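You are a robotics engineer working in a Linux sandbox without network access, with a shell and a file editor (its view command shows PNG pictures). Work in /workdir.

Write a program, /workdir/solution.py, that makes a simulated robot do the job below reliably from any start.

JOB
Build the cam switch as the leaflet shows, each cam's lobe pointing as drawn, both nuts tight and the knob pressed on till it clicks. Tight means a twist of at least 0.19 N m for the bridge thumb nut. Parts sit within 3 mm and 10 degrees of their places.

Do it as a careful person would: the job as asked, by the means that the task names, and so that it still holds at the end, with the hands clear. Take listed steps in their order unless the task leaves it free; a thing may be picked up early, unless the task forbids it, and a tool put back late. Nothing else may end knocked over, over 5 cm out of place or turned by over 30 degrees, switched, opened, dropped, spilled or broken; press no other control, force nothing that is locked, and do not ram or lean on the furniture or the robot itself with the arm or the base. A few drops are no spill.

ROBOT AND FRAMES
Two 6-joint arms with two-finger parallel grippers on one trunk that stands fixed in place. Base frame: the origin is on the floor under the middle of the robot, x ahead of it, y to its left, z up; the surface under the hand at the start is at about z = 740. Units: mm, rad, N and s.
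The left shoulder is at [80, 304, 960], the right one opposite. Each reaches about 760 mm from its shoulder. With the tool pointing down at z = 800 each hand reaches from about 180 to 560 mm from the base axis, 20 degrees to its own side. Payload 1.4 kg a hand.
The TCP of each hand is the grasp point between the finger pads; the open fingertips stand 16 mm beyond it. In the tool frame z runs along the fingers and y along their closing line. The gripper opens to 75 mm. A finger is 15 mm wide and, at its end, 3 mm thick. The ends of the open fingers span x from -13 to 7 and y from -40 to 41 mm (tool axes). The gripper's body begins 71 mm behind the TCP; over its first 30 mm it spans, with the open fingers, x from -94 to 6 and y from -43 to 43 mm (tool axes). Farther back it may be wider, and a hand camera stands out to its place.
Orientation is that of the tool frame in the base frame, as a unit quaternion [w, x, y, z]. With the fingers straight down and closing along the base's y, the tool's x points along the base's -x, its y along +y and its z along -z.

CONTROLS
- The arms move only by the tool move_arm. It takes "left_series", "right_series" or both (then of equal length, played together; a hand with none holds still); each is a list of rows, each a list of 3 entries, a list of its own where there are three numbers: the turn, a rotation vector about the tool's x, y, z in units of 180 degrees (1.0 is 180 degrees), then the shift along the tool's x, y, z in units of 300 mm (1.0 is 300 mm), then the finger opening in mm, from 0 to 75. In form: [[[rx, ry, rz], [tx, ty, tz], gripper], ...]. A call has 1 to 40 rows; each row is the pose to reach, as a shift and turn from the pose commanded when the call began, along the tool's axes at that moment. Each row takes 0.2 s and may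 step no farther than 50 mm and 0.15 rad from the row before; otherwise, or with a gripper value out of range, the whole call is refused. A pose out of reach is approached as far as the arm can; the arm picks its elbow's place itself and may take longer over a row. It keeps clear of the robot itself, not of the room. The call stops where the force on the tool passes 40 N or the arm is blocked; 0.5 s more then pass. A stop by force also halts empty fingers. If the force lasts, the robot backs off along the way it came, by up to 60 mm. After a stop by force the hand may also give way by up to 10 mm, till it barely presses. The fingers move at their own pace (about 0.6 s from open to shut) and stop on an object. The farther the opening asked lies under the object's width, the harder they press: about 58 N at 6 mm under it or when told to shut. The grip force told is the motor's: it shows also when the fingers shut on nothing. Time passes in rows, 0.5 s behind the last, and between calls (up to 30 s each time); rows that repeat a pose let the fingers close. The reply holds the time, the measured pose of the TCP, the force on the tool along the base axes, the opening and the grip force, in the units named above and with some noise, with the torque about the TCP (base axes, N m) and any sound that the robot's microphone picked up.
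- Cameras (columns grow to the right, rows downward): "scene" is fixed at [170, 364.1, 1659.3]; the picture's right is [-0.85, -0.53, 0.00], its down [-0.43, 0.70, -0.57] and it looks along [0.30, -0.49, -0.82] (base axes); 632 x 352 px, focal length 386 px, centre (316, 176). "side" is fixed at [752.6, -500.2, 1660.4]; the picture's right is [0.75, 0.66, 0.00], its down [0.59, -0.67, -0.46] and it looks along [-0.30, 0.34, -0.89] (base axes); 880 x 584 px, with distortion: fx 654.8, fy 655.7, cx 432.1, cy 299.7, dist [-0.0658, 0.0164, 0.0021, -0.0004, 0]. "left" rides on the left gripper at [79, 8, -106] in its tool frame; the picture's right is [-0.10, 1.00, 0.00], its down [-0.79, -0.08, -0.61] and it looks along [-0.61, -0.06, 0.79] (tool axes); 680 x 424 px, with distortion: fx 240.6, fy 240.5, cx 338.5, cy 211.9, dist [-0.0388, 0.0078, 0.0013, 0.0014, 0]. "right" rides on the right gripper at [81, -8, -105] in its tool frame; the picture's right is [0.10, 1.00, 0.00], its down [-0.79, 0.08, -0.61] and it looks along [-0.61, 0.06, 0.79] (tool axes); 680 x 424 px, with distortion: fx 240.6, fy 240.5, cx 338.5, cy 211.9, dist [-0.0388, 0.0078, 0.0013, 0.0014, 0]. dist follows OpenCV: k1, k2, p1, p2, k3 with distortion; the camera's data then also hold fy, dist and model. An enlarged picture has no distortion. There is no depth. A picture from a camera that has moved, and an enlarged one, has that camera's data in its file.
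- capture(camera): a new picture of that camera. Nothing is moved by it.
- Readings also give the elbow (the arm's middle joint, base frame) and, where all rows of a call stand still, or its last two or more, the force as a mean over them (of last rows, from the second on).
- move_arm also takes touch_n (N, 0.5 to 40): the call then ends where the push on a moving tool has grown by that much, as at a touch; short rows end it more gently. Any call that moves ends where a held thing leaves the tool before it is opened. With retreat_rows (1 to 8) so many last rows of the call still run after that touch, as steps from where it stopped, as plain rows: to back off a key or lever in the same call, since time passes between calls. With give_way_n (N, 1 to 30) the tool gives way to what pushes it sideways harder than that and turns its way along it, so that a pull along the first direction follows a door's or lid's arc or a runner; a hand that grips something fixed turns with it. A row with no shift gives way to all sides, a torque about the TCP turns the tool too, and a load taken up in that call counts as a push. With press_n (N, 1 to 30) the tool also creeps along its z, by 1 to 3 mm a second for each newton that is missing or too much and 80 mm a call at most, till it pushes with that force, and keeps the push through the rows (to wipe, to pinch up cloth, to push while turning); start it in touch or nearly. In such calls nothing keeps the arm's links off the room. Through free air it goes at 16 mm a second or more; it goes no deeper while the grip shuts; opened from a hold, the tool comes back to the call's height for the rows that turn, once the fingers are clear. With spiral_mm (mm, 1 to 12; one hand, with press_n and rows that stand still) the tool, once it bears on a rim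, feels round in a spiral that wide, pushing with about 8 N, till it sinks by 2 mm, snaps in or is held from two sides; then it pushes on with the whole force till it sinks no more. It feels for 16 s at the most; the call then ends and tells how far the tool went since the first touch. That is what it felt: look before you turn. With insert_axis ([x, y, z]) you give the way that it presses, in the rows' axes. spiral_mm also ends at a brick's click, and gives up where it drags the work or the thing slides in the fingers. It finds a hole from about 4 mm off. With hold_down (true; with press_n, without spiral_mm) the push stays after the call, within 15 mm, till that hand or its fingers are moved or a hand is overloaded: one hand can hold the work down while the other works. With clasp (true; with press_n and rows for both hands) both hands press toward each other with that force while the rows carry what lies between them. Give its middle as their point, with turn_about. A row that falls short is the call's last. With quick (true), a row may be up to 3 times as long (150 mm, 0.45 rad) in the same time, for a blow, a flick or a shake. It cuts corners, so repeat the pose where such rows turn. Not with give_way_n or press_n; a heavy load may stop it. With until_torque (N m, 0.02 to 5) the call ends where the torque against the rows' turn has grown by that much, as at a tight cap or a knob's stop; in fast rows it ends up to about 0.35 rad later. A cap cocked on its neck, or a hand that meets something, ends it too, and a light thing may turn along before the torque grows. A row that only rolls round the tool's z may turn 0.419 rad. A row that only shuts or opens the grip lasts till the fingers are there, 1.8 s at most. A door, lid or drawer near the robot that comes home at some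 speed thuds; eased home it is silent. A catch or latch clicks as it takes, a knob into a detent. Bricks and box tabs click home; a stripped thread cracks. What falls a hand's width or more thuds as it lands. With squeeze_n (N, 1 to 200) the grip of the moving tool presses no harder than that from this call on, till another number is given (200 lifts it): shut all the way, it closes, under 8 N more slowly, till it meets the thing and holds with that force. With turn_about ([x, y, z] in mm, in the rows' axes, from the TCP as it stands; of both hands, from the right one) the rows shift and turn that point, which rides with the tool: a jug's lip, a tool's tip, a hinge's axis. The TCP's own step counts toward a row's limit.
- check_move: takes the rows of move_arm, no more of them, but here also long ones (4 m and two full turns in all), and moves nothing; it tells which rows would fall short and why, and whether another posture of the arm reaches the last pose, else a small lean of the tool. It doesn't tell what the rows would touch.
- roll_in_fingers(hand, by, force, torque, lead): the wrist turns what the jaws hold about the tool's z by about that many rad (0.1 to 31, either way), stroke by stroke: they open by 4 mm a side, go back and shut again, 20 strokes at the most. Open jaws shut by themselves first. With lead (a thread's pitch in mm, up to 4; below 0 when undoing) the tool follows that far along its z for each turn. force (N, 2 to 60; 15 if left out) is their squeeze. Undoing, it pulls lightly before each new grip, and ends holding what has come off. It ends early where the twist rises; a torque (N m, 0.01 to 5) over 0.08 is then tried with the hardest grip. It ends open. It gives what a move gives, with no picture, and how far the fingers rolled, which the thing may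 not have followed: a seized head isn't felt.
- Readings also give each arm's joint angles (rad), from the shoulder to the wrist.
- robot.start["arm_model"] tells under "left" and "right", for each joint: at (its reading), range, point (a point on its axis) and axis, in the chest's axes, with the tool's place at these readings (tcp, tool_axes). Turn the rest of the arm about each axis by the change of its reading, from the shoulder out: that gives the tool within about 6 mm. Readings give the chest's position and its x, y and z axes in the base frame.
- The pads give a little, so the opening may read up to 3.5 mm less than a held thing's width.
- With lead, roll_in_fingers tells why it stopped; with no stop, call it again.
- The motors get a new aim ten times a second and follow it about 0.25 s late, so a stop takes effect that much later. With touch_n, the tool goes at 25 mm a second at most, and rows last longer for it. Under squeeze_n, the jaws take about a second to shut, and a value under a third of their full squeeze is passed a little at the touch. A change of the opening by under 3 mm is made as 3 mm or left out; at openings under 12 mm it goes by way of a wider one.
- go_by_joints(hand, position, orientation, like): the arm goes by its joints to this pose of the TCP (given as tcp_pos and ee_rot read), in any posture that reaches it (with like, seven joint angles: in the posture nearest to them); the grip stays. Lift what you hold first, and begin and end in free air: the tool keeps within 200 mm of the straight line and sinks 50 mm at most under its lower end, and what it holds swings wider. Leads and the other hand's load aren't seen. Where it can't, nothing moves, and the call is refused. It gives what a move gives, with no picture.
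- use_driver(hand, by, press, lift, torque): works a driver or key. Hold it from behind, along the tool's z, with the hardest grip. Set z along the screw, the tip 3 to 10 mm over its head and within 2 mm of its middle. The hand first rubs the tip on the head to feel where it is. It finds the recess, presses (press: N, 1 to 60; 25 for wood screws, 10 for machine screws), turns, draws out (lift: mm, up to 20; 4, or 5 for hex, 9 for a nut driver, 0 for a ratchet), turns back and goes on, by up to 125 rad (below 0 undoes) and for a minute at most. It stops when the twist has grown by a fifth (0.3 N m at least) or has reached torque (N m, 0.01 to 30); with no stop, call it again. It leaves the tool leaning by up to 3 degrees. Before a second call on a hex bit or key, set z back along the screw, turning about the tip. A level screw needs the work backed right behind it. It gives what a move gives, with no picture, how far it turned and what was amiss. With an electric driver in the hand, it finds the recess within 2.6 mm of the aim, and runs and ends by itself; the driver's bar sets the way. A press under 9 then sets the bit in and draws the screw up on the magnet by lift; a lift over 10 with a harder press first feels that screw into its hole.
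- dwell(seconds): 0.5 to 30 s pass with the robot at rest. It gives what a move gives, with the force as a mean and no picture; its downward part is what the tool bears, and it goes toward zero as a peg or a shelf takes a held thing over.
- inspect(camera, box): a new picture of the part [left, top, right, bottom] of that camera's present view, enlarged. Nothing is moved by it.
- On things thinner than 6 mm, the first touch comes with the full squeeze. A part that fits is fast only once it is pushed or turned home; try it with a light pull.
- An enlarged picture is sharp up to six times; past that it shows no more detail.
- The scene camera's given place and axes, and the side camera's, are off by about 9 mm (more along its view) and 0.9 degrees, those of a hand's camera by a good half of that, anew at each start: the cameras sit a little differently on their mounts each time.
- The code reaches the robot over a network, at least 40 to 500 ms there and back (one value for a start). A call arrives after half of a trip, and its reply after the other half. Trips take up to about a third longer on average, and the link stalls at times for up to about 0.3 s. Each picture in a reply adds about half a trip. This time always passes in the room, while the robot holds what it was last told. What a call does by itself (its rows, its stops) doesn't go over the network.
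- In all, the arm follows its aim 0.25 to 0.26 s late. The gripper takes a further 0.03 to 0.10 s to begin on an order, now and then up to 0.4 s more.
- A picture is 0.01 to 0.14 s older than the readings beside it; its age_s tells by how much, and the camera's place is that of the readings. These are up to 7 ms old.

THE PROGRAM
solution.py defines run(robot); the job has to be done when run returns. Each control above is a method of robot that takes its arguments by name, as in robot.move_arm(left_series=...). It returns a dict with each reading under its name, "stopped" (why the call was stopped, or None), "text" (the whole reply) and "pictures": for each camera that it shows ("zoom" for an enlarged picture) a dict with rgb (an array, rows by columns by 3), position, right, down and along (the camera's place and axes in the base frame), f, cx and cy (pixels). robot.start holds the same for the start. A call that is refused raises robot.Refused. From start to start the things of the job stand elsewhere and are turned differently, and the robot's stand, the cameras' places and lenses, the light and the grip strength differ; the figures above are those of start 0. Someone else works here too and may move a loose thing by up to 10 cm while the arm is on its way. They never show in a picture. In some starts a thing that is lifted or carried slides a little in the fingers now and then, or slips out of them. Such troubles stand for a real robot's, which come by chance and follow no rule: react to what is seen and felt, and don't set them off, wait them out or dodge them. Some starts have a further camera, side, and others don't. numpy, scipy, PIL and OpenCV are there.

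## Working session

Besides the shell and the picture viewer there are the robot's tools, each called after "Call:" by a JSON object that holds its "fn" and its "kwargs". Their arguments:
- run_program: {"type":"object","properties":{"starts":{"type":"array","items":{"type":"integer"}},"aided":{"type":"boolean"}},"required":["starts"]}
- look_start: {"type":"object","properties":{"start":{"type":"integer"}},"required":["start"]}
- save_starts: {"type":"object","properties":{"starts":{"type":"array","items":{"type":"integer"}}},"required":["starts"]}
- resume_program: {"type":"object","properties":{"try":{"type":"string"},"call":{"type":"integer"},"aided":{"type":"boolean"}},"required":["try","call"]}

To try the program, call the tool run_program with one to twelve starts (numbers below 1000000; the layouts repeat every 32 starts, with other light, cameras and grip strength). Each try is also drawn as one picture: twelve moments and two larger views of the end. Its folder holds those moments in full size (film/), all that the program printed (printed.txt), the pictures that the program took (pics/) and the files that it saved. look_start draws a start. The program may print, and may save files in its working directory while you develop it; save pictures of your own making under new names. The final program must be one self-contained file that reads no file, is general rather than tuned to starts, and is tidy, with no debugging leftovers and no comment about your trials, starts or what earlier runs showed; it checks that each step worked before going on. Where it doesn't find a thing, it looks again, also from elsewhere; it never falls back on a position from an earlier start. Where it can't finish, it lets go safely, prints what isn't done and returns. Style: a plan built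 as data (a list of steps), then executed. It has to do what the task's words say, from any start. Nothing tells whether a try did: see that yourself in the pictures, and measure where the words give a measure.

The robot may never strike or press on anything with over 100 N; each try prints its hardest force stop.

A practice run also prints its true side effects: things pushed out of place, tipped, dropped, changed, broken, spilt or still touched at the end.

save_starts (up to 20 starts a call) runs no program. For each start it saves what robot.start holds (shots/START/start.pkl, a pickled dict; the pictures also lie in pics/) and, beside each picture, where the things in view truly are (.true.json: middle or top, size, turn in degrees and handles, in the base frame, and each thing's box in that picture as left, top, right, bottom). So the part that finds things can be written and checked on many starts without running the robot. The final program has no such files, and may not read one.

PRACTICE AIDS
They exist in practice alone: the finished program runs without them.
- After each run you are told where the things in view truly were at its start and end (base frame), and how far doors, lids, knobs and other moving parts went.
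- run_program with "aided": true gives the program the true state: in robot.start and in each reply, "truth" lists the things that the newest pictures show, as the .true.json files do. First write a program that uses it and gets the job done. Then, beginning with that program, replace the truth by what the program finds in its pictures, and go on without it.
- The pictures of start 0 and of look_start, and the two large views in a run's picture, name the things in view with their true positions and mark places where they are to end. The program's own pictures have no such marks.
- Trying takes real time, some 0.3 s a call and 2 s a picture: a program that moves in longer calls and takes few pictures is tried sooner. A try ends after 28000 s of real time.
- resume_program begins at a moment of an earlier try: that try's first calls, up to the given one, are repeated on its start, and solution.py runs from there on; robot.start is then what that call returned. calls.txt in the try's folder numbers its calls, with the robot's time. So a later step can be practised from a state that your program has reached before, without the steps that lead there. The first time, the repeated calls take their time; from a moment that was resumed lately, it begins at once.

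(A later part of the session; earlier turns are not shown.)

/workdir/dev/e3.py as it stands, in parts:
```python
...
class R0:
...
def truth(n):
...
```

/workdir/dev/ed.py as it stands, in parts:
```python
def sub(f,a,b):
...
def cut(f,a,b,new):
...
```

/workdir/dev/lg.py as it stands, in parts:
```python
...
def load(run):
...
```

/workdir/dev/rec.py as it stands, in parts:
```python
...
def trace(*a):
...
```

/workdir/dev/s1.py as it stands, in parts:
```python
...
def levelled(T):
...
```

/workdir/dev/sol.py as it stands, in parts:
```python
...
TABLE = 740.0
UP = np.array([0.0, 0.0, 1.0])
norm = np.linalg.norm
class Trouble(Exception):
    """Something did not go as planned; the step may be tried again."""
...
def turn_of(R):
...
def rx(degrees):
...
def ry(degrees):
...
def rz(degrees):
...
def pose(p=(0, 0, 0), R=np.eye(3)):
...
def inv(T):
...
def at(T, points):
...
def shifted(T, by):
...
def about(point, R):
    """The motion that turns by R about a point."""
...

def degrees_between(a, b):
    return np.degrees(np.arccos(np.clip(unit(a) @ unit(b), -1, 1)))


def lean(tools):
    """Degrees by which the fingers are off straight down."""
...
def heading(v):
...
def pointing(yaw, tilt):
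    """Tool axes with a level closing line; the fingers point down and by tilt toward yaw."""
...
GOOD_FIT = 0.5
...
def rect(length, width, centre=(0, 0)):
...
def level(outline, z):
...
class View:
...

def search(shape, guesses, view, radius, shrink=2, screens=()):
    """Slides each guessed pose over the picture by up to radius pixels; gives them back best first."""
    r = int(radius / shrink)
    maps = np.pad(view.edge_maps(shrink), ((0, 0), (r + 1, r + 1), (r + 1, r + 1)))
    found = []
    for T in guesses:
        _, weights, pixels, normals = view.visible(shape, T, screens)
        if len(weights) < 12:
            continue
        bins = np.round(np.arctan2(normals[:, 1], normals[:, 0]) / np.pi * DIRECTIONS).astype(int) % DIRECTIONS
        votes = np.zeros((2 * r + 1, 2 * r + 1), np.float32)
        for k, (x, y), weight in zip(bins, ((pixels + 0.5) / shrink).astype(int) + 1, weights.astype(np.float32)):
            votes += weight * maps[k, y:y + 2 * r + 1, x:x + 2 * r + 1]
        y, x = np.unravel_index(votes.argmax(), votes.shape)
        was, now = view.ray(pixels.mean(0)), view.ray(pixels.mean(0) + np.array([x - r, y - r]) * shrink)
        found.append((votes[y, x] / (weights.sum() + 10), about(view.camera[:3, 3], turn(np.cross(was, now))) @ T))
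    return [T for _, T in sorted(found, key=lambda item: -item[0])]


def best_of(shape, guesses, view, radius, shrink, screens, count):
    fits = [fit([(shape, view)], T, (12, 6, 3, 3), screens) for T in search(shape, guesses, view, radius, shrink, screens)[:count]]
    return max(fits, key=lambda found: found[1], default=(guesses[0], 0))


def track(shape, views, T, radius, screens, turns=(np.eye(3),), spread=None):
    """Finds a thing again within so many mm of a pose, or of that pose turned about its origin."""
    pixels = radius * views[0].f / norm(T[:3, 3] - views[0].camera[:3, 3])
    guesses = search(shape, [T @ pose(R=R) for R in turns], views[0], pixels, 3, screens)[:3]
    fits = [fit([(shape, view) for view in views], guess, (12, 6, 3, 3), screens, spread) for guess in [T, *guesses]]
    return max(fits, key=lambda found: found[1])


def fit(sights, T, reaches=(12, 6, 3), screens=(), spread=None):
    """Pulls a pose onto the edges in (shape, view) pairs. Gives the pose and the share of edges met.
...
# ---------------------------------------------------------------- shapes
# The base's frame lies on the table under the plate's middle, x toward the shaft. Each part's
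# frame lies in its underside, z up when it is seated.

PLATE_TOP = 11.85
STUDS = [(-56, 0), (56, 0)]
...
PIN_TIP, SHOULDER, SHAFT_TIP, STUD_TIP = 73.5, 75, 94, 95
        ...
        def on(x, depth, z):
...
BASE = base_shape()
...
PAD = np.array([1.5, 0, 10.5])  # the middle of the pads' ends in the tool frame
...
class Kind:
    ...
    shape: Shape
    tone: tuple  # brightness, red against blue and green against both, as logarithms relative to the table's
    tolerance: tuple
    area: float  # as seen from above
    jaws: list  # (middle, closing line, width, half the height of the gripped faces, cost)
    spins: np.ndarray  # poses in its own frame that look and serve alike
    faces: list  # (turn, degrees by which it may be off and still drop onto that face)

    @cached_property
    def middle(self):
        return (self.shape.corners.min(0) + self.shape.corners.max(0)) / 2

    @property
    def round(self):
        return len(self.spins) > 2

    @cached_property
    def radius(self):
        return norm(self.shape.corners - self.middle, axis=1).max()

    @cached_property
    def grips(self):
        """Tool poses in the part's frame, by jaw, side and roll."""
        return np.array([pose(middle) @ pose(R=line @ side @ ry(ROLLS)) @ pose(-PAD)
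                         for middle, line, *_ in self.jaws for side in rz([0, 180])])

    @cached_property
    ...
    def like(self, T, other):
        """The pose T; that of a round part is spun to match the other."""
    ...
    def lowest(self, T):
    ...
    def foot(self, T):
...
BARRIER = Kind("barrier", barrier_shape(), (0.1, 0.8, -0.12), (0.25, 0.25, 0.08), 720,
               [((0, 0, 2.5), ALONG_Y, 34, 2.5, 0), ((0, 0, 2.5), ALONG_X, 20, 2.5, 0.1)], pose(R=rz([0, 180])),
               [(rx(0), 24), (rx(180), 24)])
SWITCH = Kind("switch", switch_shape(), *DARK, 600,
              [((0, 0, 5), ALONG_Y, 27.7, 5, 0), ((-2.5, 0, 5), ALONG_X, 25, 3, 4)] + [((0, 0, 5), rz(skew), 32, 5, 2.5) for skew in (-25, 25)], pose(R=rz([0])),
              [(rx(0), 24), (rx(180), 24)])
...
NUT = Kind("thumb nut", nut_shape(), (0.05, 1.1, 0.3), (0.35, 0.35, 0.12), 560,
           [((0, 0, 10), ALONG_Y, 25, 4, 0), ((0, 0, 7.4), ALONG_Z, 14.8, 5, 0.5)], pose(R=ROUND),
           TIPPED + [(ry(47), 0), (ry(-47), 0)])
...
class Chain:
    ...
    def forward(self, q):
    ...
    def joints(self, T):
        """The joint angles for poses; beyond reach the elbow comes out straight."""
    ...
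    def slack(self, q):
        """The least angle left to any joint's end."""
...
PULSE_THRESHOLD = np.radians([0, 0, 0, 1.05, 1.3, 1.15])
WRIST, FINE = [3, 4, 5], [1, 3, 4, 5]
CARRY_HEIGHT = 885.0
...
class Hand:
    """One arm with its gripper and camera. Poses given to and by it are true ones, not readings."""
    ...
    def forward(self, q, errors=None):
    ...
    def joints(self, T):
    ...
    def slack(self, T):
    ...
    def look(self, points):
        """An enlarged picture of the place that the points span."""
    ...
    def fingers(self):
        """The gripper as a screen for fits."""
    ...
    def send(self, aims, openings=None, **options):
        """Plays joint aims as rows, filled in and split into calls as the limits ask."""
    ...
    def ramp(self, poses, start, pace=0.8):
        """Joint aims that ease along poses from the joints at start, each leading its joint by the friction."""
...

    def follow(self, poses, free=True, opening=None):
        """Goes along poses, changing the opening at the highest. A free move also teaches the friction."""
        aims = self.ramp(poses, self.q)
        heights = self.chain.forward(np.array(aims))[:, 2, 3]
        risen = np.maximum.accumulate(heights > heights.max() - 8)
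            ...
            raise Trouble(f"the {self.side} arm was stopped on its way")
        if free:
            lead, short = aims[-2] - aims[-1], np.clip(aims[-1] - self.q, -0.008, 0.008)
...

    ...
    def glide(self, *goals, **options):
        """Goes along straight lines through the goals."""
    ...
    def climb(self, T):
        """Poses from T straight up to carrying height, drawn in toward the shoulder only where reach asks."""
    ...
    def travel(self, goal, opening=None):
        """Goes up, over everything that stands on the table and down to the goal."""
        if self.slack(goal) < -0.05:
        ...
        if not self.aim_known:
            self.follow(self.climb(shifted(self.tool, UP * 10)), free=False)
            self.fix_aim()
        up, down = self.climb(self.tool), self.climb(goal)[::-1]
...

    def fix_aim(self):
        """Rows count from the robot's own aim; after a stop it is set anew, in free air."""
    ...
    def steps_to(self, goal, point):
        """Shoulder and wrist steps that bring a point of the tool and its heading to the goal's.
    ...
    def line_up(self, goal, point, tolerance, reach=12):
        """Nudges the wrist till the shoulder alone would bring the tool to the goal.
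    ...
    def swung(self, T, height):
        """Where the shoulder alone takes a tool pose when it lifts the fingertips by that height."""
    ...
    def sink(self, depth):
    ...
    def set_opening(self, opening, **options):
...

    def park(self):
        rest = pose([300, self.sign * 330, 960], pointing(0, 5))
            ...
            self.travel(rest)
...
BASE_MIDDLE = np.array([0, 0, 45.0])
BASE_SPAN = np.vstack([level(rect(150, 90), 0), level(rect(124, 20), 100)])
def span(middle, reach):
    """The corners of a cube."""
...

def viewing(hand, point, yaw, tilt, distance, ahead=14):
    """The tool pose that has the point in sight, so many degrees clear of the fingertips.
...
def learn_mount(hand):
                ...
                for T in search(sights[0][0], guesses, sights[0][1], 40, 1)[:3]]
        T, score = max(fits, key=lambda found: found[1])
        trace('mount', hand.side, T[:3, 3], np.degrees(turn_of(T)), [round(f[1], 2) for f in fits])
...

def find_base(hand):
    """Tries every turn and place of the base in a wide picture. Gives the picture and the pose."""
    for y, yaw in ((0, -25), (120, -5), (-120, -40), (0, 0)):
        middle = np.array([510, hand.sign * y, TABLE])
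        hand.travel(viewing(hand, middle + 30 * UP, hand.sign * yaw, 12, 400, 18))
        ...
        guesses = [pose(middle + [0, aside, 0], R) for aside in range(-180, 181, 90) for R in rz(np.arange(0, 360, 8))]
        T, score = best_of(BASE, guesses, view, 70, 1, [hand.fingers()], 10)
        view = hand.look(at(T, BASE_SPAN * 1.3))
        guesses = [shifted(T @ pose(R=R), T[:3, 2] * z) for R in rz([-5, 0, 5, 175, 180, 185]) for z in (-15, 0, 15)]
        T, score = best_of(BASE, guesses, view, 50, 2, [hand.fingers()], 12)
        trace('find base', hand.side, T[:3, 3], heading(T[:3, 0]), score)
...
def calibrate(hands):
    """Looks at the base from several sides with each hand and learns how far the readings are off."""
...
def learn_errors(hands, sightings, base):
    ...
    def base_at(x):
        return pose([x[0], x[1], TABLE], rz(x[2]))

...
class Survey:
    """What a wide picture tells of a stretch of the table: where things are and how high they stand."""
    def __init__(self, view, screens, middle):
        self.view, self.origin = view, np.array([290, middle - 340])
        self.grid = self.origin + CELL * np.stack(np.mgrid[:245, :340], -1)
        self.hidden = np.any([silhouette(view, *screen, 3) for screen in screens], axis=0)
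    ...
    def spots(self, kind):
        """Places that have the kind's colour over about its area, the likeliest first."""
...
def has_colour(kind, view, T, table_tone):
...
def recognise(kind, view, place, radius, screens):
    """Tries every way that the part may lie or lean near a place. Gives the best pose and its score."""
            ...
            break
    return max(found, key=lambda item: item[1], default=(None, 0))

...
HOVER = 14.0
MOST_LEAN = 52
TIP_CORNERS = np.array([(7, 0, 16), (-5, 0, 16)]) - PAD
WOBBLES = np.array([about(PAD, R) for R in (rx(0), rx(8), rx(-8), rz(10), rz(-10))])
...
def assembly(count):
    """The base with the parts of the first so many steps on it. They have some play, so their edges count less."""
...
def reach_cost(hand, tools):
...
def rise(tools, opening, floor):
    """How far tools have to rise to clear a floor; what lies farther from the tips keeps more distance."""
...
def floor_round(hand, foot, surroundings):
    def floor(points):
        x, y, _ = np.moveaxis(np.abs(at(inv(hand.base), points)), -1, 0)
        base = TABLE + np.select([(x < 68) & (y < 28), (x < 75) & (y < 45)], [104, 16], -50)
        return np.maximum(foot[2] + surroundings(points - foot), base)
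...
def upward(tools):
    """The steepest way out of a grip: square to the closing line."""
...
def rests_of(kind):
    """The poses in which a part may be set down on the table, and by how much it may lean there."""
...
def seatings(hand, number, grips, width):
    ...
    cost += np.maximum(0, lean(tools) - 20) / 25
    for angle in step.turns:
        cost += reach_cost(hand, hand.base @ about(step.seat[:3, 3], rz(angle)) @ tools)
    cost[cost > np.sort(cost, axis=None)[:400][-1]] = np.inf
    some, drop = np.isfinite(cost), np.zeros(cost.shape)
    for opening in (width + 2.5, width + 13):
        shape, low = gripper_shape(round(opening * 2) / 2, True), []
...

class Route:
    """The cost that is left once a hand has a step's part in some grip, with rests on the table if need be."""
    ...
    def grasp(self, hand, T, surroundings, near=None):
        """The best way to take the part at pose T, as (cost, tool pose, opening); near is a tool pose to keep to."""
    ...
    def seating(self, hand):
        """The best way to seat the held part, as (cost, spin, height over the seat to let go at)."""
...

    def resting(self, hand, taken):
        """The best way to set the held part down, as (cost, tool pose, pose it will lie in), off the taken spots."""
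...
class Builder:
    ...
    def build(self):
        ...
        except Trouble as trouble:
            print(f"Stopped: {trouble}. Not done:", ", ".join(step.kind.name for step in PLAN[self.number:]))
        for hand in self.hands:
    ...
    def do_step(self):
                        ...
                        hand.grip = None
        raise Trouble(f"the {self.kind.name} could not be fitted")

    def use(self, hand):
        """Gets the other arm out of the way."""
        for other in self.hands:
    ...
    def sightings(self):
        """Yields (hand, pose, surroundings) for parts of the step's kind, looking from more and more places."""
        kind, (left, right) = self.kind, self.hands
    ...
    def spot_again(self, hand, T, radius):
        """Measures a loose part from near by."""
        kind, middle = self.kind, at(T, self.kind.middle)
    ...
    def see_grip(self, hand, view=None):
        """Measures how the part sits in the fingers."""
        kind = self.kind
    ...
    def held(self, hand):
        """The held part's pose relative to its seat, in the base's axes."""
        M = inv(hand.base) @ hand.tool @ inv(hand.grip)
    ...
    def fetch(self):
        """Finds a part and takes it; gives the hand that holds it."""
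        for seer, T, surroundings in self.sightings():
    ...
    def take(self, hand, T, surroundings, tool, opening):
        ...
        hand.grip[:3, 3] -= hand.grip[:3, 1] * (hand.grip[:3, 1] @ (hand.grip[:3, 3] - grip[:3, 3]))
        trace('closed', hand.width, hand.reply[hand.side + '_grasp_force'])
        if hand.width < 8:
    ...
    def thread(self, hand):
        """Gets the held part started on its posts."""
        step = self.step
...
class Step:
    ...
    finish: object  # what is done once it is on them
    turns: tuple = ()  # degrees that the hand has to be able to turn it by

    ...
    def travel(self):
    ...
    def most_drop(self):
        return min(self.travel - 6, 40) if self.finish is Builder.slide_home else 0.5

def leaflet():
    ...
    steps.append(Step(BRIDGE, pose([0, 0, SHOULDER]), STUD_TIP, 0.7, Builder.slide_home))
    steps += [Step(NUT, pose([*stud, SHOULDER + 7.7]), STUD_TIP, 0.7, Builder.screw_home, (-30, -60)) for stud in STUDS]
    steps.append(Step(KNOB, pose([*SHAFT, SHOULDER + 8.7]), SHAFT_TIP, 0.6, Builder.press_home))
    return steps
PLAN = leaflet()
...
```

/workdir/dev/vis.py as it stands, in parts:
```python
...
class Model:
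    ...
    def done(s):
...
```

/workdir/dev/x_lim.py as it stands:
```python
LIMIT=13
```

```bash
cd /workdir; cat > src/80_build.py <<'EOF'
# ---------------------------------------------------------------- building

TRIES = 20  # moves for each step: rests on the table, checks and repairs included
LOOKOUTS = [(290, 22), (240, -5)]  # the camera's x and the tool's tilt, for the far and the near part of the table
PIVOTS = about(PAD, np.array([ry(a) @ rz(b) for a in range(-60, 61, 10) for b in range(-24, 25, 12)]))
PITCH = 1.0
TIGHT, ENOUGH = 0.36, 0.25  # N m: the twist aimed at, and that which will do where something gives


class Builder:
    def __init__(self, robot):
        self.robot = robot
        self.hands = [Hand(robot, side) for side in ("left", "right")]
        self.number = 0  # of the step in hand
        self.route = None
        self.base_lost = False
        self.rest = None  # the pose in which the part was set down
        self.last_seen = None  # the y at which it was last seen or held
        self.placer = None  # the hand that has brought it to its posts
        self.last_hold = None  # that hand's grip, its opening and the height that it can reach down to

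    @property
    def step(self):
        return PLAN[self.number]

    @property
    def kind(self):
        return self.step.kind

    @property
    def holder(self):
        return next((hand for hand in self.hands if hand.grip is not None), None)

    def build(self):
        try:
            calibrate(self.hands)
            while self.number < len(PLAN):
                self.do_step()
                self.number += 1
        except (Trouble, self.robot.Refused) as trouble:
            print(f"Stopped: {trouble}. Not done:", ", ".join(step.kind.name for step in PLAN[self.number:]))
        for _ in range(3):
            if self.attempt(self.withdraw):
                break

    def do_step(self):
        self.route = Route(self.hands, self.number)
        self.rest = self.last_seen = self.placer = None
        if not any(self.attempt(self.advance) for _ in range(TRIES)):
            raise Trouble(f"the {self.kind.name} could not be fitted")

    def attempt(self, action):
        try:
            for hand in self.hands:
                if hand.grip is not None and (hand.width < 8 or hand.opening > 0):
                    hand.grip, self.last_seen = None, hand.tool[1, 3]
                if hand.grip is None and hand.opening == 0:
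                    hand.set_opening(hand.width + 12)
            return action()
        except (Trouble, self.robot.Refused) as trouble:
            trace('TROUBLE', trouble)
            print(f"Trying again: {trouble}.")
            return False

    def advance(self):
        """Does what the state of things asks for next. Says whether the step is done."""
        if self.base_lost:
            self.find_base_again()
        if self.placer and not self.holder:
            height = self.find_on_posts(self.placer)
            if height is not None:
                return self.step.finish(self, height)
            self.placer = None
        hand = self.holder or self.fetch()
        cost, spun, drop = self.route.seating(hand)
        detour, tool, rest = self.route.resting(hand)
        trace('route', self.number, hand.side, cost, drop, detour)
        if cost > detour:
            self.set_down(hand, tool, rest)
        else:
            hand.grip = spun @ hand.grip
            self.thread(hand, drop)
            self.slide(hand, drop)
        return False

    def withdraw(self):
        if self.holder:
            self.set_down(self.holder, *self.route.resting(self.holder)[1:])
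        for hand in self.hands:
            hand.park()
        return True

    def use(self, hand):
        """Gets the other arm out of the way."""
        for other in self.hands:
            if other is not hand:
                other.park()
        return hand

    # ---- seeing

    def screens(self, hand):
        return [hand.fingers(), (assembly(self.number), hand.base)]

    def sightings(self):
        """Yields (hand, pose, surroundings) for parts of the step's kind, looking from more and more places."""
        kind, (left, right) = self.kind, self.hands
        rest, self.rest = self.rest, None
        if rest is not None:
            yield None, rest, bare_table
        side = 1 if kind in (BARRIER, SWITCH, NUT) else -1
        ys = [left.base[1, 3] + side * aside for aside in (255, 0, -255, 450, -450)]
        for y, (x, tilt) in product(ys if self.last_seen is None else [self.last_seen] + ys, LOOKOUTS):
            hand, R = self.use(left if y > 0 else right), pointing(0, tilt)
            hand.travel(pose([x, y, 1070] - R @ hand.mount[:3, 3], R), 75)
            survey = Survey(hand.look(level(rect(340, 520, (x + 10.5 * tilt, y)), TABLE)), self.screens(hand), y)
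            for place in survey.spots(kind)[:6]:
                view = hand.look(span(place, kind.radius + 12))
                T, score = recognise(kind, view, place, 6 + kind.radius / 2, self.screens(hand))
                trace('spot', kind.name, place, score, score > 0 and has_colour(kind, view, T, survey.table_tone))
                if score > GOOD_FIT and has_colour(kind, view, T, survey.table_tone):
                    yield hand, T, survey.surroundings(kind, T)

    def spot_again(self, hand, T, radius):
        """Measures a loose part from near by."""
        kind, middle = self.kind, at(T, self.kind.middle)
        view = hand.look(span(middle, 0.8 * kind.radius + radius))
        found, score = track(kind.shape, [view], T, radius, self.screens(hand), rz([0, -8, 8]))
        if score < 0.6:
            found, score = max([(found, score), recognise(kind, view, middle, radius, self.screens(hand))], key=score_of)
        trace('again', score, at(found, kind.middle) - middle, np.degrees(turn_of(found @ inv(T))))
        if score < GOOD_FIT:
            raise Trouble(f"the {kind.name} is no longer where it was seen")
        return kind.like(found, T)

    def see_grip(self, hand, view=None):
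        """Measures how the part sits in the fingers."""
        kind = self.kind
        if hand.width < 8:
            raise Trouble(f"the {kind.name} has slipped out")
        view = view or hand.look(at(hand.tool @ inv(hand.grip), kind.middle + 1.5 * (kind.shape.corners - kind.middle)))
        guess = hand.tool @ inv(hand.grip)
        T, score = fit([(kind.shape, view)], guess, (6, 3, 3), self.screens(hand))
        if score < 0.7:
            found = best_of(kind.shape, hand.tool @ PIVOTS @ inv(hand.grip), view, view.f / 12, 3, self.screens(hand), 5)
            T, score = max([(T, score + 0.02), found], key=score_of)
        trace(' grip', score, hand.width, (inv(guess) @ T)[:3, 3], np.degrees(turn_of(inv(guess) @ T)))
        if score < 0.35:
            raise Trouble(f"the {kind.name} cannot be made out in the hand")
        hand.grip = inv(kind.like(T, guess)) @ hand.tool

    def see_base(self, hand):
        """Measures the base, and the part in the hand over it. Gives a close picture of the posts and the part."""
        step, shape = self.step, self.kind.shape
        part = hand.base @ step.seat if hand.grip is None else hand.tool @ inv(hand.grip)
        tips = at(hand.base, span(np.r_[step.seat[:2, 3], step.tip - 8], 20))
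        views = [hand.look(at(hand.base, BASE_SPAN)), hand.look(np.vstack([tips, at(part, shape.corners)]))]
        screens = [hand.fingers(), (shape, part if hand.grip is None else hand.tool @ inv(hand.grip))]
        T, score = track(assembly(self.number), views, levelled(hand.base), 15, screens)
        if score < 0.5:
            T, score = max([(T, score), track(assembly(self.number), views, levelled(hand.base), 30, screens,
                                              rz([0, -5, 5, -10, 10]))], key=score_of)
        trace(' base', score, at(T, step.seat[:3, 3]) - at(hand.base, step.seat[:3, 3]), np.degrees(turn_of(inv(hand.base) @ T)))
        if score < 0.4:
            self.base_lost = True
            raise Trouble("the base is not where it was")
        hand.base = T
        if hand.grip is not None:
            self.see_grip(hand, views[-1])
        return views[-1]

    def find_base_again(self):
        hand = self.use(self.holder or self.placer or self.hands[0])
        moved = levelled(find_base(hand, assembly(self.number))[1]) @ inv(levelled(hand.base))
        moved[2, 3] = 0
        for hand in self.hands:
            hand.base = moved @ hand.base
        self.route, self.base_lost = Route(self.hands, self.number), False

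    def height_on_posts(self, hand):
        """How high over its seat the part is seen on its posts, or None."""
        step, view = self.step, self.see_base(hand)
        fits = [fit([(self.kind.shape, view)], hand.base @ shifted(step.seat, UP * height), (9, 5, 3, 3),
                    self.screens(hand), [0.7, 0.7, 4, 1, 1, 2]) for height in np.arange(0, step.travel, 4)]
        T, score = max(fits, key=score_of)
        *aside, height = (inv(hand.base @ step.seat) @ T)[:3, 3]
        trace('SEAT', self.number, score, np.r_[aside, height], np.degrees(turn_of(inv(hand.base @ step.seat) @ T)))
        return height if score > 0.52 and norm(aside) < 3.5 else None

    def find_on_posts(self, hand):
        """The same, looking from other sides if need be."""
        height, middle = self.height_on_posts(hand), at(hand.base @ self.step.seat, self.kind.middle)
        for yaw in (-40, 40, 0):
            stand = viewing(hand, middle, heading(middle - hand.chain.foot) + yaw, 15, 230)
            if height is None and hand.slack(stand) > 0.05:
                hand.travel(stand, 60)
                height = self.height_on_posts(hand)
        return height

    def held(self, hand):
        """The held part's pose relative to its seat, in the base's axes."""
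        M = inv(hand.base) @ hand.tool @ inv(hand.grip)
        return pose(M[:3, 3] - self.step.seat[:3, 3], M[:3, :3] @ self.step.seat[:3, :3].T)

    def over_seat(self, hand, height, grip=None):
        """The tool's pose with the part that high over its seat."""
        return hand.base @ shifted(self.step.seat, UP * height) @ (hand.grip if grip is None else grip)

    # ---- taking and setting down

    def fetch(self):
        """Finds a part and takes it; gives the hand that holds it."""
        for seer, T, surroundings in self.sightings():
            options = [(hand, *self.route.grasp(hand, T, surroundings)) for hand in self.hands]
            hand, cost, tool, opening = min(options, key=lambda option: option[1] + 0.2 * (option[0] is not seer))
            trace('fetch', self.kind.name, hand.side, np.array([o[1] for o in options]), T[:3, 3], lean(T @ pose(R=rx(180))), lean(tool), opening)
            if np.isfinite(cost):
                self.last_seen = T[1, 3]
                self.take(self.use(hand), T, surroundings, tool, opening)
                return hand
        raise Trouble(f"no {self.kind.name} is found within reach")

    def take(self, hand, T, surroundings, tool, opening):
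        hand.travel(shifted(tool, upward(tool) * 38), min(75, opening + 14))
        T = self.spot_again(hand, T, 22)
        cost, tool, opening = self.route.grasp(hand, T, surroundings, hand.tool)
        if not np.isfinite(cost):
            raise Trouble(f"there is no room to take the {self.kind.name}")
        way, grip = upward(tool), inv(T) @ tool
        hand.glide(shifted(tool, way * 30), hand.swung(tool, 7), opening=opening)
        for _ in range(3):
            T = self.spot_again(hand, T, 6)
            tools = T @ self.kind.spins @ grip
            tool = tools[np.argmax((tools[:, :3, :3] * hand.tool[:3, :3]).sum((1, 2)))]
            if hand.line_up(tool, PAD, 1.5):
                break
        for extra in (1, 2.5, 4):
            left = at(hand.tool, PAD)[2] - at(tool, PAD)[2]
            if left > 1:
                hand.sink(left + extra)
                trace('sunk', left, at(hand.tool, PAD) - at(tool, PAD))
        hand.shut()
        hand.grip = inv(T) @ hand.tool
        hand.grip[:3, 3] -= hand.grip[:3, 1] * (hand.grip[:3, 1] @ (hand.grip[:3, 3] - grip[:3, 3]))
        trace('closed', hand.width, hand.reply[hand.side + '_grasp_force'])
        if hand.width < 8:
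            hand.set_opening(opening)
        hand.glide(shifted(hand.tool, way * 40))
        if hand.opening > 0:
            raise Trouble(f"the fingers missed the {self.kind.name}")
        self.see_grip(hand)

    def let_go(self, hand, rise):
        hand.set_opening(min(75, hand.width + 12))
        hand.grip = None
        hand.glide(shifted(hand.tool, UP * rise))

    def set_down(self, hand, tool, rest):
        hand.travel(shifted(tool, UP * 12))
        hand.glide(shifted(tool, UP * -6), free=False)
        trace('down', hand.tool[:3, 3] - tool[:3, 3])
        self.rest, self.last_seen, self.placer = rest, tool[1, 3], None
        self.let_go(hand, 35)

    # ---- fitting

    def thread(self, hand, drop):
        """Gets the held part started on its posts."""
        step, planned = self.step, hand.grip
        hand.travel(hand.swung(self.over_seat(hand, step.travel), 2.5 * HOVER))
        self.placer, self.last_hold = hand, (hand.grip, hand.width + 12, drop)
        self.see_base(hand)
        for patience in range(20):
            if norm((inv(planned) @ hand.grip)[:3, 3]) > 5 or degrees_of(inv(planned) @ hand.grip) > 7:
                raise Trouble(f"the {self.kind.name} has slid in the fingers")
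            entry, point = self.over_seat(hand, step.travel - 0.5), inv(hand.grip)[:3, 3]
            steps, shifts = hand.steps_to(entry, point)
            gap, tilt = -shifts[1, 2], degrees_between((hand.forward(hand.q + steps) @ inv(entry))[:3, 2], UP)
            trace('gap', gap, self.held(hand)[:2, 3], np.degrees(turn_of(self.held(hand))), tilt)
            if not 3 < gap < HOVER + 6 or tilt > 3 or np.abs(steps[WRIST]).max() > np.radians(1.5):
                hand.glide(hand.swung(entry, 10 + max(0, 3 - gap) / 2), free=gap > 3)
            elif hand.line_up(entry, point, step.play * (1 + patience / 20), self.kind.reach):
                hand.sink(gap + 9)
                self.see_base(hand)
                held = self.held(hand)
                trace('entered', held[:3, 3] - UP * step.travel, np.degrees(turn_of(held)))
                if held[2, 3] < step.travel - 2.5 and norm(held[:2, 3]) < 3.5 and degrees_of(held) < 7:
                    return
                hand.glide(shifted(hand.tool, UP * HOVER))
            self.see_base(hand)
        raise Trouble(f"the {self.kind.name} does not go over its posts")

    def slide(self, hand, drop):
        """Guides the part down its posts as far as the hand can follow, centring it where it catches, and lets go."""
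        stalls = 0
        while stalls < 3 and (height := self.held(hand)[2, 3]) > drop + 2.5:
            hand.glide(self.over_seat(hand, max(height - 16, drop)), free=False)
            trace('slide', self.held(hand)[:3, 3], np.degrees(turn_of(self.held(hand))))
            if self.held(hand)[2, 3] > height - 1.5:
                stalls += 1
                hand.sink(-3)
                self.see_base(hand)
                hand.line_up(self.over_seat(hand, self.held(hand)[2, 3] - 2), inv(hand.grip)[:3, 3], 0.4, self.kind.reach)
                hand.sink(7 + 2 * stalls)
                trace('stall', self.held(hand)[:3, 3], np.degrees(turn_of(self.held(hand))))
        self.let_go(hand, self.step.travel + 2 * HOVER - self.held(hand)[2, 3])

    def straddle(self, hand, grip, opening, height):
        """Brings the open fingers round the part where it is on its posts."""
        self.placer = self.use(hand)
        hand.travel(self.over_seat(hand, self.step.travel + HOVER, grip), opening)
        self.see_base(hand)
        hand.glide(self.over_seat(hand, height, grip), free=False)

    def settle(self, height):
        """A sliding part is done once it is down; one that has caught is taken again and guided on."""
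        if height < 2:
            return True
        hand, (grip, opening, drop) = self.placer, self.last_hold
        self.straddle(hand, grip, opening, height)
        hand.shut()
        hand.grip = grip
        self.see_base(hand)
        self.slide(hand, min(drop, height - 3))
        return False

    def screw_home(self, height):
        """Runs the nut down with a light grip, stroke by stroke, and then tightens it."""
        hand, grips = best_stroke(self.hands, self.step)
        gain = PITCH * STROKE_STEP * (len(grips) - 1) / 360
        self.straddle(hand, grips[0], 38, height)
        for _ in range(int(1.5 * height / gain / 5) + 3):
            needed = int((max(height, 0) + 0.2) / gain) + 1
            for count in range(min(needed, 5)):
                stroke = self.over_seat(hand, max(0, height - count * gain), grips)
                hand.shut(20)
                hand.follow(stroke, free=False, push=4)
                trace('stroke', hand.width, hand.twist)
                hand.set_opening(38)
                hand.follow(stroke[::-1])
            tight = needed <= 5 and self.tighten(hand, self.over_seat(hand, 0, grips))
            height = self.height_on_posts(hand)
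            if height is None or tight and height > 1.5:
                break
            if tight:
                hand.glide(shifted(hand.tool, UP * 2 * HOVER))
                return True
        hand.glide(shifted(hand.tool, UP * 2 * HOVER))
        raise Trouble("the nut does not run down its stud")

    def tighten(self, hand, stroke):
        """One stroke with the full grip, feeling the twist after each few degrees. Says whether it got tight."""
        hand.shut()
        twists = []
        for tool in stroke[1:]:
            hand.follow([tool], free=False, push=8)
            twists.append(hand.twist)
            tight = twists[-1] > TIGHT or len(twists) > 3 and min(twists[-4:]) > ENOUGH
            if tight:
                break
        trace('tighten', np.array(twists))
        hand.set_opening(38)
        hand.follow(stroke[len(twists)::-1])
        return tight

    def press_home(self, height):
        """Presses the knob harder and harder till it clicks."""
        hand, grips = best_stroke(self.hands, self.step)
        self.straddle(hand, grips[len(grips) // 2], 38, height)
        hand.shut()
        q, clicked = hand.q, False
        for force in range(10, 40, 4):
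            going = hand.send([q + hand.pressing(q, force)] * 4)
            clicked = bool(hand.reply.get("heard"))
            trace('press', force, hand.reply[hand.side + '_force'], hand.reply.get("heard"))
            if clicked or not going:
                break
        self.let_go(hand, 2 * HOVER)
        height = self.find_on_posts(hand)
        return height is not None and height < (1.0 if clicked else 0.5)


EOF
cat > dev/p1.py <<'EOF'
from ed import *
sub('10_geom.py','''def degrees_between(''','''def degrees_of(T):
    return np.degrees(norm(turn_of(T)))


def degrees_between(''')
sub('20_vision.py','''def search(shape,''','''def score_of(found):
    return found[1]


def search(shape,''')
sub('20_vision.py','max(fits, key=lambda found: found[1], default','max(fits, key=score_of, default')
sub('20_vision.py','return max(fits, key=lambda found: found[1])','return max(fits, key=score_of)')
sub('20_vision.py','screens, turns=(np.eye(3),), spread=None):','screens, turns=(np.eye(3),)):')
sub('20_vision.py','(12, 6, 3, 3), screens, spread) for guess','(12, 6, 3, 3), screens) for guess')
sub('25_shapes.py',"# The base's frame lies on the table under the plate's middle, x toward the shaft. Each part's\n# frame lies in its underside, z up when it is seated.\n\n",
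 "# The base's frame lies in the middle of the plate's underside, x toward the shaft. Each part's\n# frame lies in its underside too, z up when it is seated.\n\nBASE_HEIGHT = TABLE + 3.5  # it stands on feet\n")
sub('27_kinds.py','''    @cached_property
    def grips(''','''    @property
    def reach(self):
        """How far out the holes lie that its heading has to bring over their posts."""
        return 0 if self.round else 0.6 * self.radius

    @cached_property
    def grips(''')
# hand
sub('40_hand.py','WRIST, FINE =','STIFFNESS = np.array([80, 80, 80, 10, 10, 10])  # N m for each rad that a joint is off its aim\nWRIST, FINE =')
cut('40_hand.py','    def follow(self','        if free:','''    def pressing(self, q, force):
        """How far the joints' aims have to lead for the pads to press down with that force."""
        heights = (self.chain.forward(q + 1e-3 * np.eye(7, 6)) @ [*PAD, 1])[:, 2]
        return force * (heights[6] - heights[:6]) / STIFFNESS

    @property
    def twist(self):
        """The lesser of two measures of the torque about the upright: the reading, and how far the wrist lags."""
        lag = self.chain.joints(self.aim)[5] - self.q[5]
        return min(-self.reply[self.side + "_ft_torque"][2] * TWIST_SIGN, STIFFNESS[5] * lag)

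    def follow(self, poses, free=True, opening=None, push=0):
        """Goes along poses, changing the opening at the highest. A free move also teaches the friction."""
        aims = self.ramp(poses, self.q)
        aims[:-1] = [q + self.pressing(q, push) for q in aims[:-1]]
        heights = self.chain.forward(np.array(aims))[:, 2, 3]
        risen = np.maximum.accumulate(heights > heights.max() - 8)
        if not self.send(aims, np.where(risen, self.opening if opening is None else opening, self.opening)):
            raise Trouble(f"the {self.side} arm was stopped on its way")
''')
sub('40_hand.py','''        return min(-self.reply[self.side + "_ft_torque"][2] * TWIST_SIGN, STIFFNESS[5] * lag)''','''        return min(abs(self.reply[self.side + "_ft_torque"][2]), abs(STIFFNESS[5] * lag))''')
sub('40_hand.py','''            self.follow(self.climb(shifted(self.tool, UP * 10)), free=False)
            self.fix_aim()''','''            self.send(self.ramp(self.climb(self.tool), self.q))
            self.fix_aim()''')
cut('40_hand.py','    def park(self)',None,'''    def shut(self, squeeze=200):
        self.set_opening(0, squeeze_n=squeeze)

    def park(self):
        rest = pose([300, self.sign * 330, 960], pointing(0, 5))
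        if norm(self.tool[:3, 3] - rest[:3, 3]) > 60:
            self.travel(rest)


''')
# calib
sub('50_calib.py','T, score = max(fits, key=lambda found: found[1])','T, score = max(fits, key=score_of)')
sub('50_calib.py','def viewing(','''def levelled(base):
    return pose(at(base, BASE_MIDDLE) - BASE_MIDDLE, rz(heading(base[:3, 0])))


def viewing(''')
sub('50_calib.py','def find_base(hand):','def find_base(hand, shape):')
sub('50_calib.py','middle = np.array([510, hand.sign * y, TABLE])','middle = np.array([510, hand.sign * y, BASE_HEIGHT])')
sub('50_calib.py','best_of(BASE, guesses, view, 70,','best_of(shape, guesses, view, 70,')
sub('50_calib.py','best_of(BASE, guesses, view, 50,','best_of(shape, guesses, view, 50,')
sub('50_calib.py','find_base(hand)\n','find_base(hand, BASE)\n')
sub('50_calib.py','pose([x[0], x[1], TABLE], rz','pose([x[0], x[1], BASE_HEIGHT], rz')
# find
sub('60_find.py','np.array([290, middle - 340])','np.array([190, middle - 340])')
sub('60_find.py','np.mgrid[:245, :340]','np.mgrid[:295, :340]')
sub('60_find.py','key=lambda item: item[1], default=(None, 0))','key=score_of, default=(None, 0))')
# grips
sub('70_grips.py','base = TABLE + np.select([(x < 68) & (y < 28), (x < 75) & (y < 45)], [104, 16], -50)','base = BASE_HEIGHT + np.select([(x < 68) & (y < 28), (x < 75) & (y < 45)], [104, 16], -50)')
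sub('70_grips.py','''    for angle in step.turns:
        cost += reach_cost(hand, hand.base @ about(step.seat[:3, 3], rz(angle)) @ tools)
''','')
sub('70_grips.py','np.zeros(cost.shape)\n','np.full(cost.shape, step.stop)\n')
sub('70_grips.py','class Route:','''def best_stroke(hands, step):
    """The hand and the run of grips with which it turns a round part on its post best: far, and with little lean."""
    angles, tilts, options = np.arange(75, -76, -STROKE_STEP), np.arange(0, 45, 3), []
    half = len(angles) // 2
    for hand in hands:
        seat = hand.base @ step.seat
        outward = heading(seat[:3, 3] - hand.chain.foot) - heading(seat[:3, 0])
        grips = pose([0, 0, 11.5], rz(angles) @ pointing(outward, tilts)[:, None]) @ pose(-PAD)
        free = np.minimum(*(hand.slack(shifted(seat, UP * height) @ grips) for height in (0, step.stop + 1))) > 0.04
        for tilt, run, count in zip(tilts, grips, np.cumprod((free & free[:, ::-1])[:, half:], 1).sum(1)):
            if count > 4:
                options.append((tilt / 25 + 10 / count, hand, run[half - count + 1:half + count]))
    if not options:
        raise Trouble(f"the {step.kind.name} cannot be reached on its post")
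    return min(options, key=lambda option: option[0])[1:]


class Route:''')
sub('70_grips.py','MOST_LEAN = 52','MOST_LEAN = 52\nSTROKE_STEP = 5  # degrees')
cut('70_grips.py','    def resting(',None,'''    def resting(self, hand):
        """The best way to set the held part down, as (cost, tool pose, pose it will lie in).

        Where none leads on to the seat, it is laid down anyhow."""
        kind, tool = self.kind, pose([345, hand.sign * 170, TABLE], pointing(0, 10))
        lift = max(TABLE - kind.lowest(tool @ inv(hand.grip)), *rise(tool[None], hand.width + 12, lambda points: TABLE))
        options = [(1e3, shifted(tool, UP * lift), None)]
        spun = kind.spins @ hand.grip
        grip = spun[np.argmax(np.abs(spun[:, 1, 1]))] if kind.round else hand.grip
        for rest, play, later in zip(*rests_of(kind), self.from_rest):
            if np.isfinite(later):
                tools = rest @ grip @ pose(PAD) @ pose(R=ry(np.arange(-play, play + 1, 6))) @ pose(-PAD)
                parts = tools @ inv(grip)
                tips = np.degrees(np.arccos(np.clip((parts @ inv(rest))[:, 2, 2], -1, 1)))
                tools = shifted(tools, np.outer([TABLE - kind.lowest(T) for T in parts], UP))
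                fall = np.maximum(rise(tools, hand.width + 12, floor_round(hand, kind.foot(rest), bare_table)), 0)
                cost = later + reach_cost(hand, tools) + tips / 40 + np.maximum(0, lean(tools) - 25) / 50
                cost += np.where(fall < 8, np.maximum(fall - 3, 0) / 5, np.inf)
                options.append((cost.min(), shifted(tools, np.outer(fall, UP))[cost.argmin()], rest))
        return min(options, key=lambda option: option[0])


''')
# plan
sub('90_plan.py','    turns: tuple = ()  # degrees that the hand has to be able to turn it by','    stop: float = 0.0  # how high over its seat it comes to rest by itself')
sub('90_plan.py',' if self.finish is Builder.slide_home else 0.5','')
s=open('/workdir/src/90_plan.py').read().replace('Builder.slide_home','Builder.settle').replace('STUD_TIP, 0.7, Builder.settle','STUD_TIP, 1.0, Builder.settle').replace('STUD_TIP, 0.7, Builder.screw_home, (-30, -60)','STUD_TIP, 0.9, Builder.screw_home, 6.0').replace('SHOULDER + 8.7]), SHAFT_TIP, 0.6, Builder.press_home','SHOULDER + 8.15]), SHAFT_TIP, 0.7, Builder.press_home, 1.2')
open('/workdir/src/90_plan.py','w').write(s)
EOF
cd dev; python3 p1.py; cat e3.py; echo LIMIT=99 > x_lim.py; cd ..; dev/build.sh dev/rec.py dev/x_main.py dev/x_lim.py; python3 -m pyflakes dev/sol.py 2>&1 | grep -v trace | head
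```

```text
# offline plan feasibility for all layouts, with true poses and a flat floor
from lg import *
import time,json
class R0:
    def __init__(s,st): s.start=st
K={'nut':NUT,'lever':SWITCH,'red':RED_CAM,'yellow':YELLOW_CAM,'blue':BLUE_CAM,'white':WHITE_CAM,'switch bridge':BRIDGE,'barrier':BARRIER}
def truth(n):
    out={}
    for f in glob.glob(f'../shots/{n}/**/*.true.json',recursive=True):
        j=json.load(open(f))
        for t in (j['things'] if isinstance(j,dict) else j): out[(t['name'],tuple(t['centre']))]=t
    return list(out.values())
if __name__=='__main__':
  for n in map(int,sys.argv[1:]):
    st=pickle.load(open(f'../shots/{n}/start.pkl','rb')); hands=[Hand(R0(st),s) for s in('left','right')]; tr=truth(n)
    b=[t for t in tr if t['name']=='cam switch base'][0]
    for h in hands: h.base=pose([*b['centre'][:2],TABLE],rz(b['yaw']))
    t0=time.time(); out=[]
    for i,s in enumerate(PLAN):
        if i in(3,4,6,7): continue
        r=Route(hands,i); o=[]
        seat=[min(seatings(h,i,g,w)[0].min() for g,(w,) in zip(s.kind.grips,s.kind.jaw_data[0])) for h in hands]
        for t in tr:
            k=[f for a,f in K.items() if a in t['name']]
            if k and k[0] is s.kind and i not in (9,10,14):
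                T=s.kind.lying(np.array([*t['centre'][:2],748.]),rz(t['yaw']))
                c=[r.grasp(h,T,bare_table)[0] for h in hands]; o.append('LR'[int(np.argmin(c))]+f'{min(c):.1f}')
        out.append(f"{i}{s.kind.name[:2]}({seat[0]:.1f},{seat[1]:.1f}) "+' '.join(o))
    print(n,round(time.time()-t0),'|'.join(out),flush=True); rest_costs.cache_clear()
python3.13: No module named pyflakes
```

```bash
cd /workdir/dev; python3 mkres.py 018_start0:499 018_start9:503 018_start2:572; cd ..; dev/build.sh dev/rec.py dev/x_main.py dev/x_res.py dev/x_lim.py; cd dev; python3 - <<'EOF'
from e3 import *
for n in (0,3,9,13):
    st=pickle.load(open(f'../shots/{n}/start.pkl','rb')); hands=[Hand(R0(st),s) for s in('left','right')]; tr=truth(n)
    b=[t for t in tr if t['name']=='cam switch base'][0]
    for h in hands: h.base=pose([*b['centre'][:2],BASE_HEIGHT],rz(b['yaw']))
    for s in PLAN[13:]:
        h,g=best_stroke(hands,s); print(n,h.side,len(g),lean(g[0]),end=' | ')
    print(np.degrees(h.pressing(h.joints(h.base@s.seat@g[len(g)//2]),20)))
    r=Route(hands,13); h.grip=NUT.grips[0,30]; h.width=24; print(r.seating(h)[::2],r.resting(h)[0])
EOF
```

```text
018_start0 499 step 13
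018_start9 503 step 13
018_start2 572 step 13
0 right 27 11.999999999999988 | 0 right 31 0.0 | 0 right 31 6.000000000000026 | [ 0.    6.45  3.33 -2.19 -0.01  0.  ]
(np.float64(0.8598043741099284), np.float64(6.0)) 2.3
3 left 31 11.999999999999988 | 3 left 21 33.00000000000001 | 3 left 23 24.00000000000002 | [ 0.    7.38  4.43  6.91 -0.01 -0.  ]
(np.float64(0.7031999226909809), np.float64(6.0)) 2.3
9 left 31 11.999999999999988 | 9 right 31 9.000000000000023 | 9 right 25 15.000000000000018 | [ 0.    7.05  3.91  2.39 -0.01 -0.  ]
(np.float64(inf), np.float64(6.0)) 2.3
13 left 31 9.000000000000023 | 13 left 29 11.999999999999988 | 13 left 31 9.000000000000023 | [ 0.    6.77  3.53 -0.68 -0.01 -0.  ]
(np.float64(0.5484364750487158), np.float64(6.0)) 2.3
```

Call:
{"fn": "resume_program", "kwargs": {"try": "018_start0", "call": 499}}

```text
start 0: the program crashed; ended at 1228 s after 146 calls; force stops 0; side effects: none; picture: runs/028_start0/film.png
truly, at the start (base frame, mm): cam switch base middle [502.0, -123.0, 789.0], turned -94.0 degrees; fibre barrier middle [550.0, 183.0, 757.0], turned -90.0 degrees; lever switch middle [665.0, 189.0, 745.0], turned 38.0 degrees; red cam middle [474.0, -306.0, 756.0], turned -25.0 degrees; fibre barrier middle [550.0, 131.0, 757.0], turned -90.0 degrees; lever switch middle [665.0, 109.0, 745.0], turned -117.0 degrees; yellow cam middle [460.0, -427.0, 756.0], turned 31.0 degrees; fibre barrier middle [550.0, 79.0, 757.0], turned -90.0 degrees; lever switch middle [424.0, 190.0, 747.0], turned 0.0 degrees; blue cam middle [562.0, -442.0, 752.0], turned -124.0 degrees; fibre barrier middle [550.0, 27.0, 757.0], turned -90.0 degrees; lever switch middle [480.0, 28.0, 753.0], turned -90.0 degrees; white cam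 middle [541.0, -273.0, 756.0], turned 0.0 degrees; switch bridge middle [603.0, -335.0, 752.0], turned -90.0 degrees; bridge thumb nut middle [437.0, 256.0, 747.0], turned -125.0 degrees; bridge thumb nut middle [603.0, 58.0, 755.0], turned 118.0 degrees
truly, at the end (base frame, mm): cam switch base middle [502.0, -123.0, 789.0], turned -94.0 degrees; fibre barrier middle [503.0, -107.0, 804.0], turned -95.0 degrees; lever switch middle [504.0, -105.0, 812.0], turned -94.0 degrees; red cam middle [505.0, -136.0, 764.0], turned -4.0 degrees; fibre barrier middle [503.0, -106.0, 774.0], turned -95.0 degrees; lever switch middle [504.0, -105.0, 797.0], turned -95.0 degrees; yellow cam middle [498.0, -136.0, 779.0], turned 176.0 degrees; fibre barrier middle [503.0, -106.0, 789.0], turned -95.0 degrees; lever switch middle [503.0, -105.0, 766.0], turned -94.0 degrees; blue cam middle [501.0, -140.0, 794.0], turned -94.0 degrees; fibre barrier middle [504.0, -106.0, 758.0], turned -94.0 degrees; lever switch middle [504.0, -105.0, 781.0], turned -94.0 degrees; white cam middle [498.0, -136.0, 810.0], turned 176.0 degrees; switch bridge middle [502.0, -123.0, 823.0], turned -94.0 degrees; bridge thumb nut middle [506.0, -67.0, 834.0], turned -155.0 degrees; bridge thumb nut middle [603.0, 58.0, 755.0], turned 118.0 degrees
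['stopped', 'text', 'clock', 'left_tcp_pos', 'left_ee_rot', 'left_force', 'left_ft_torque', 'left_gripper_width', 'left_grasp_force', 'left_joint angles', 'left_elbow', 'right_tcp_pos', 'right_ee_rot', 'right_force', 'right_ft_torque', 'right_gripper_width', 'right_grasp_force', 'right_joint angles', 'right_elbow', 'chest position', 'chest axes', '1.31 times; it has an f, cx and cy of its own', 'pictures', 'arm_model'] ['zoom'] 1.31 times; it has an f, cx and cy of its own
resumed at 499 sig miss 0.479583152331221
Traceback (most recent call last):
  File "solution.py", line 1749, in run
    try: main(robot)
         ~~~~^^^^^^^
  File "solution.py", line 1801, in main
    try: EXPERIMENT(b) if EXPERIMENT else b.build()
                                          ~~~~~~~^^
  File "solution.py", line 1349, in build
    self.do_step()
    ~~~~~~~~~~~~^^
  File "solution.py", line 1777, in _stepped
    _do(self,*a); r.save()
                  ~~~~~~^^
  File "solution.py", line 1746, in save
    def save(s): pickle.dump((s.start,s.log),open('log.pkl','wb'))
                 ~~~~~~~~~~~^^^^^^^^^^^^^^^^^^^^^^^^^^^^^^^^^^^^^^
_pickle.PicklingError: Can't pickle <class '<run_path>.Hand'>: import of module '<run_path>' failed
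Traceback (most recent call last):
  File "solution.py", line 1751, in run
    finally: robot.save(); print('real',round(time.time()-t),'cpu',round(time.process_time()),len(robot.log))
             ~~~~~~~~~~^^
  File "solution.py", line 1746, in save
    def save(s): pickle.dump((s.start,s.log),open('log.pkl','wb'))
                 ~~~~~~~~~~~^^^^^^^^^^^^^^^^^^^^^^^^^^^^^^^^^^^^^^
_pickle.PicklingError: Can't pickle <class '<run_path>.Hand'>: import of module '<run_path>' failed
```

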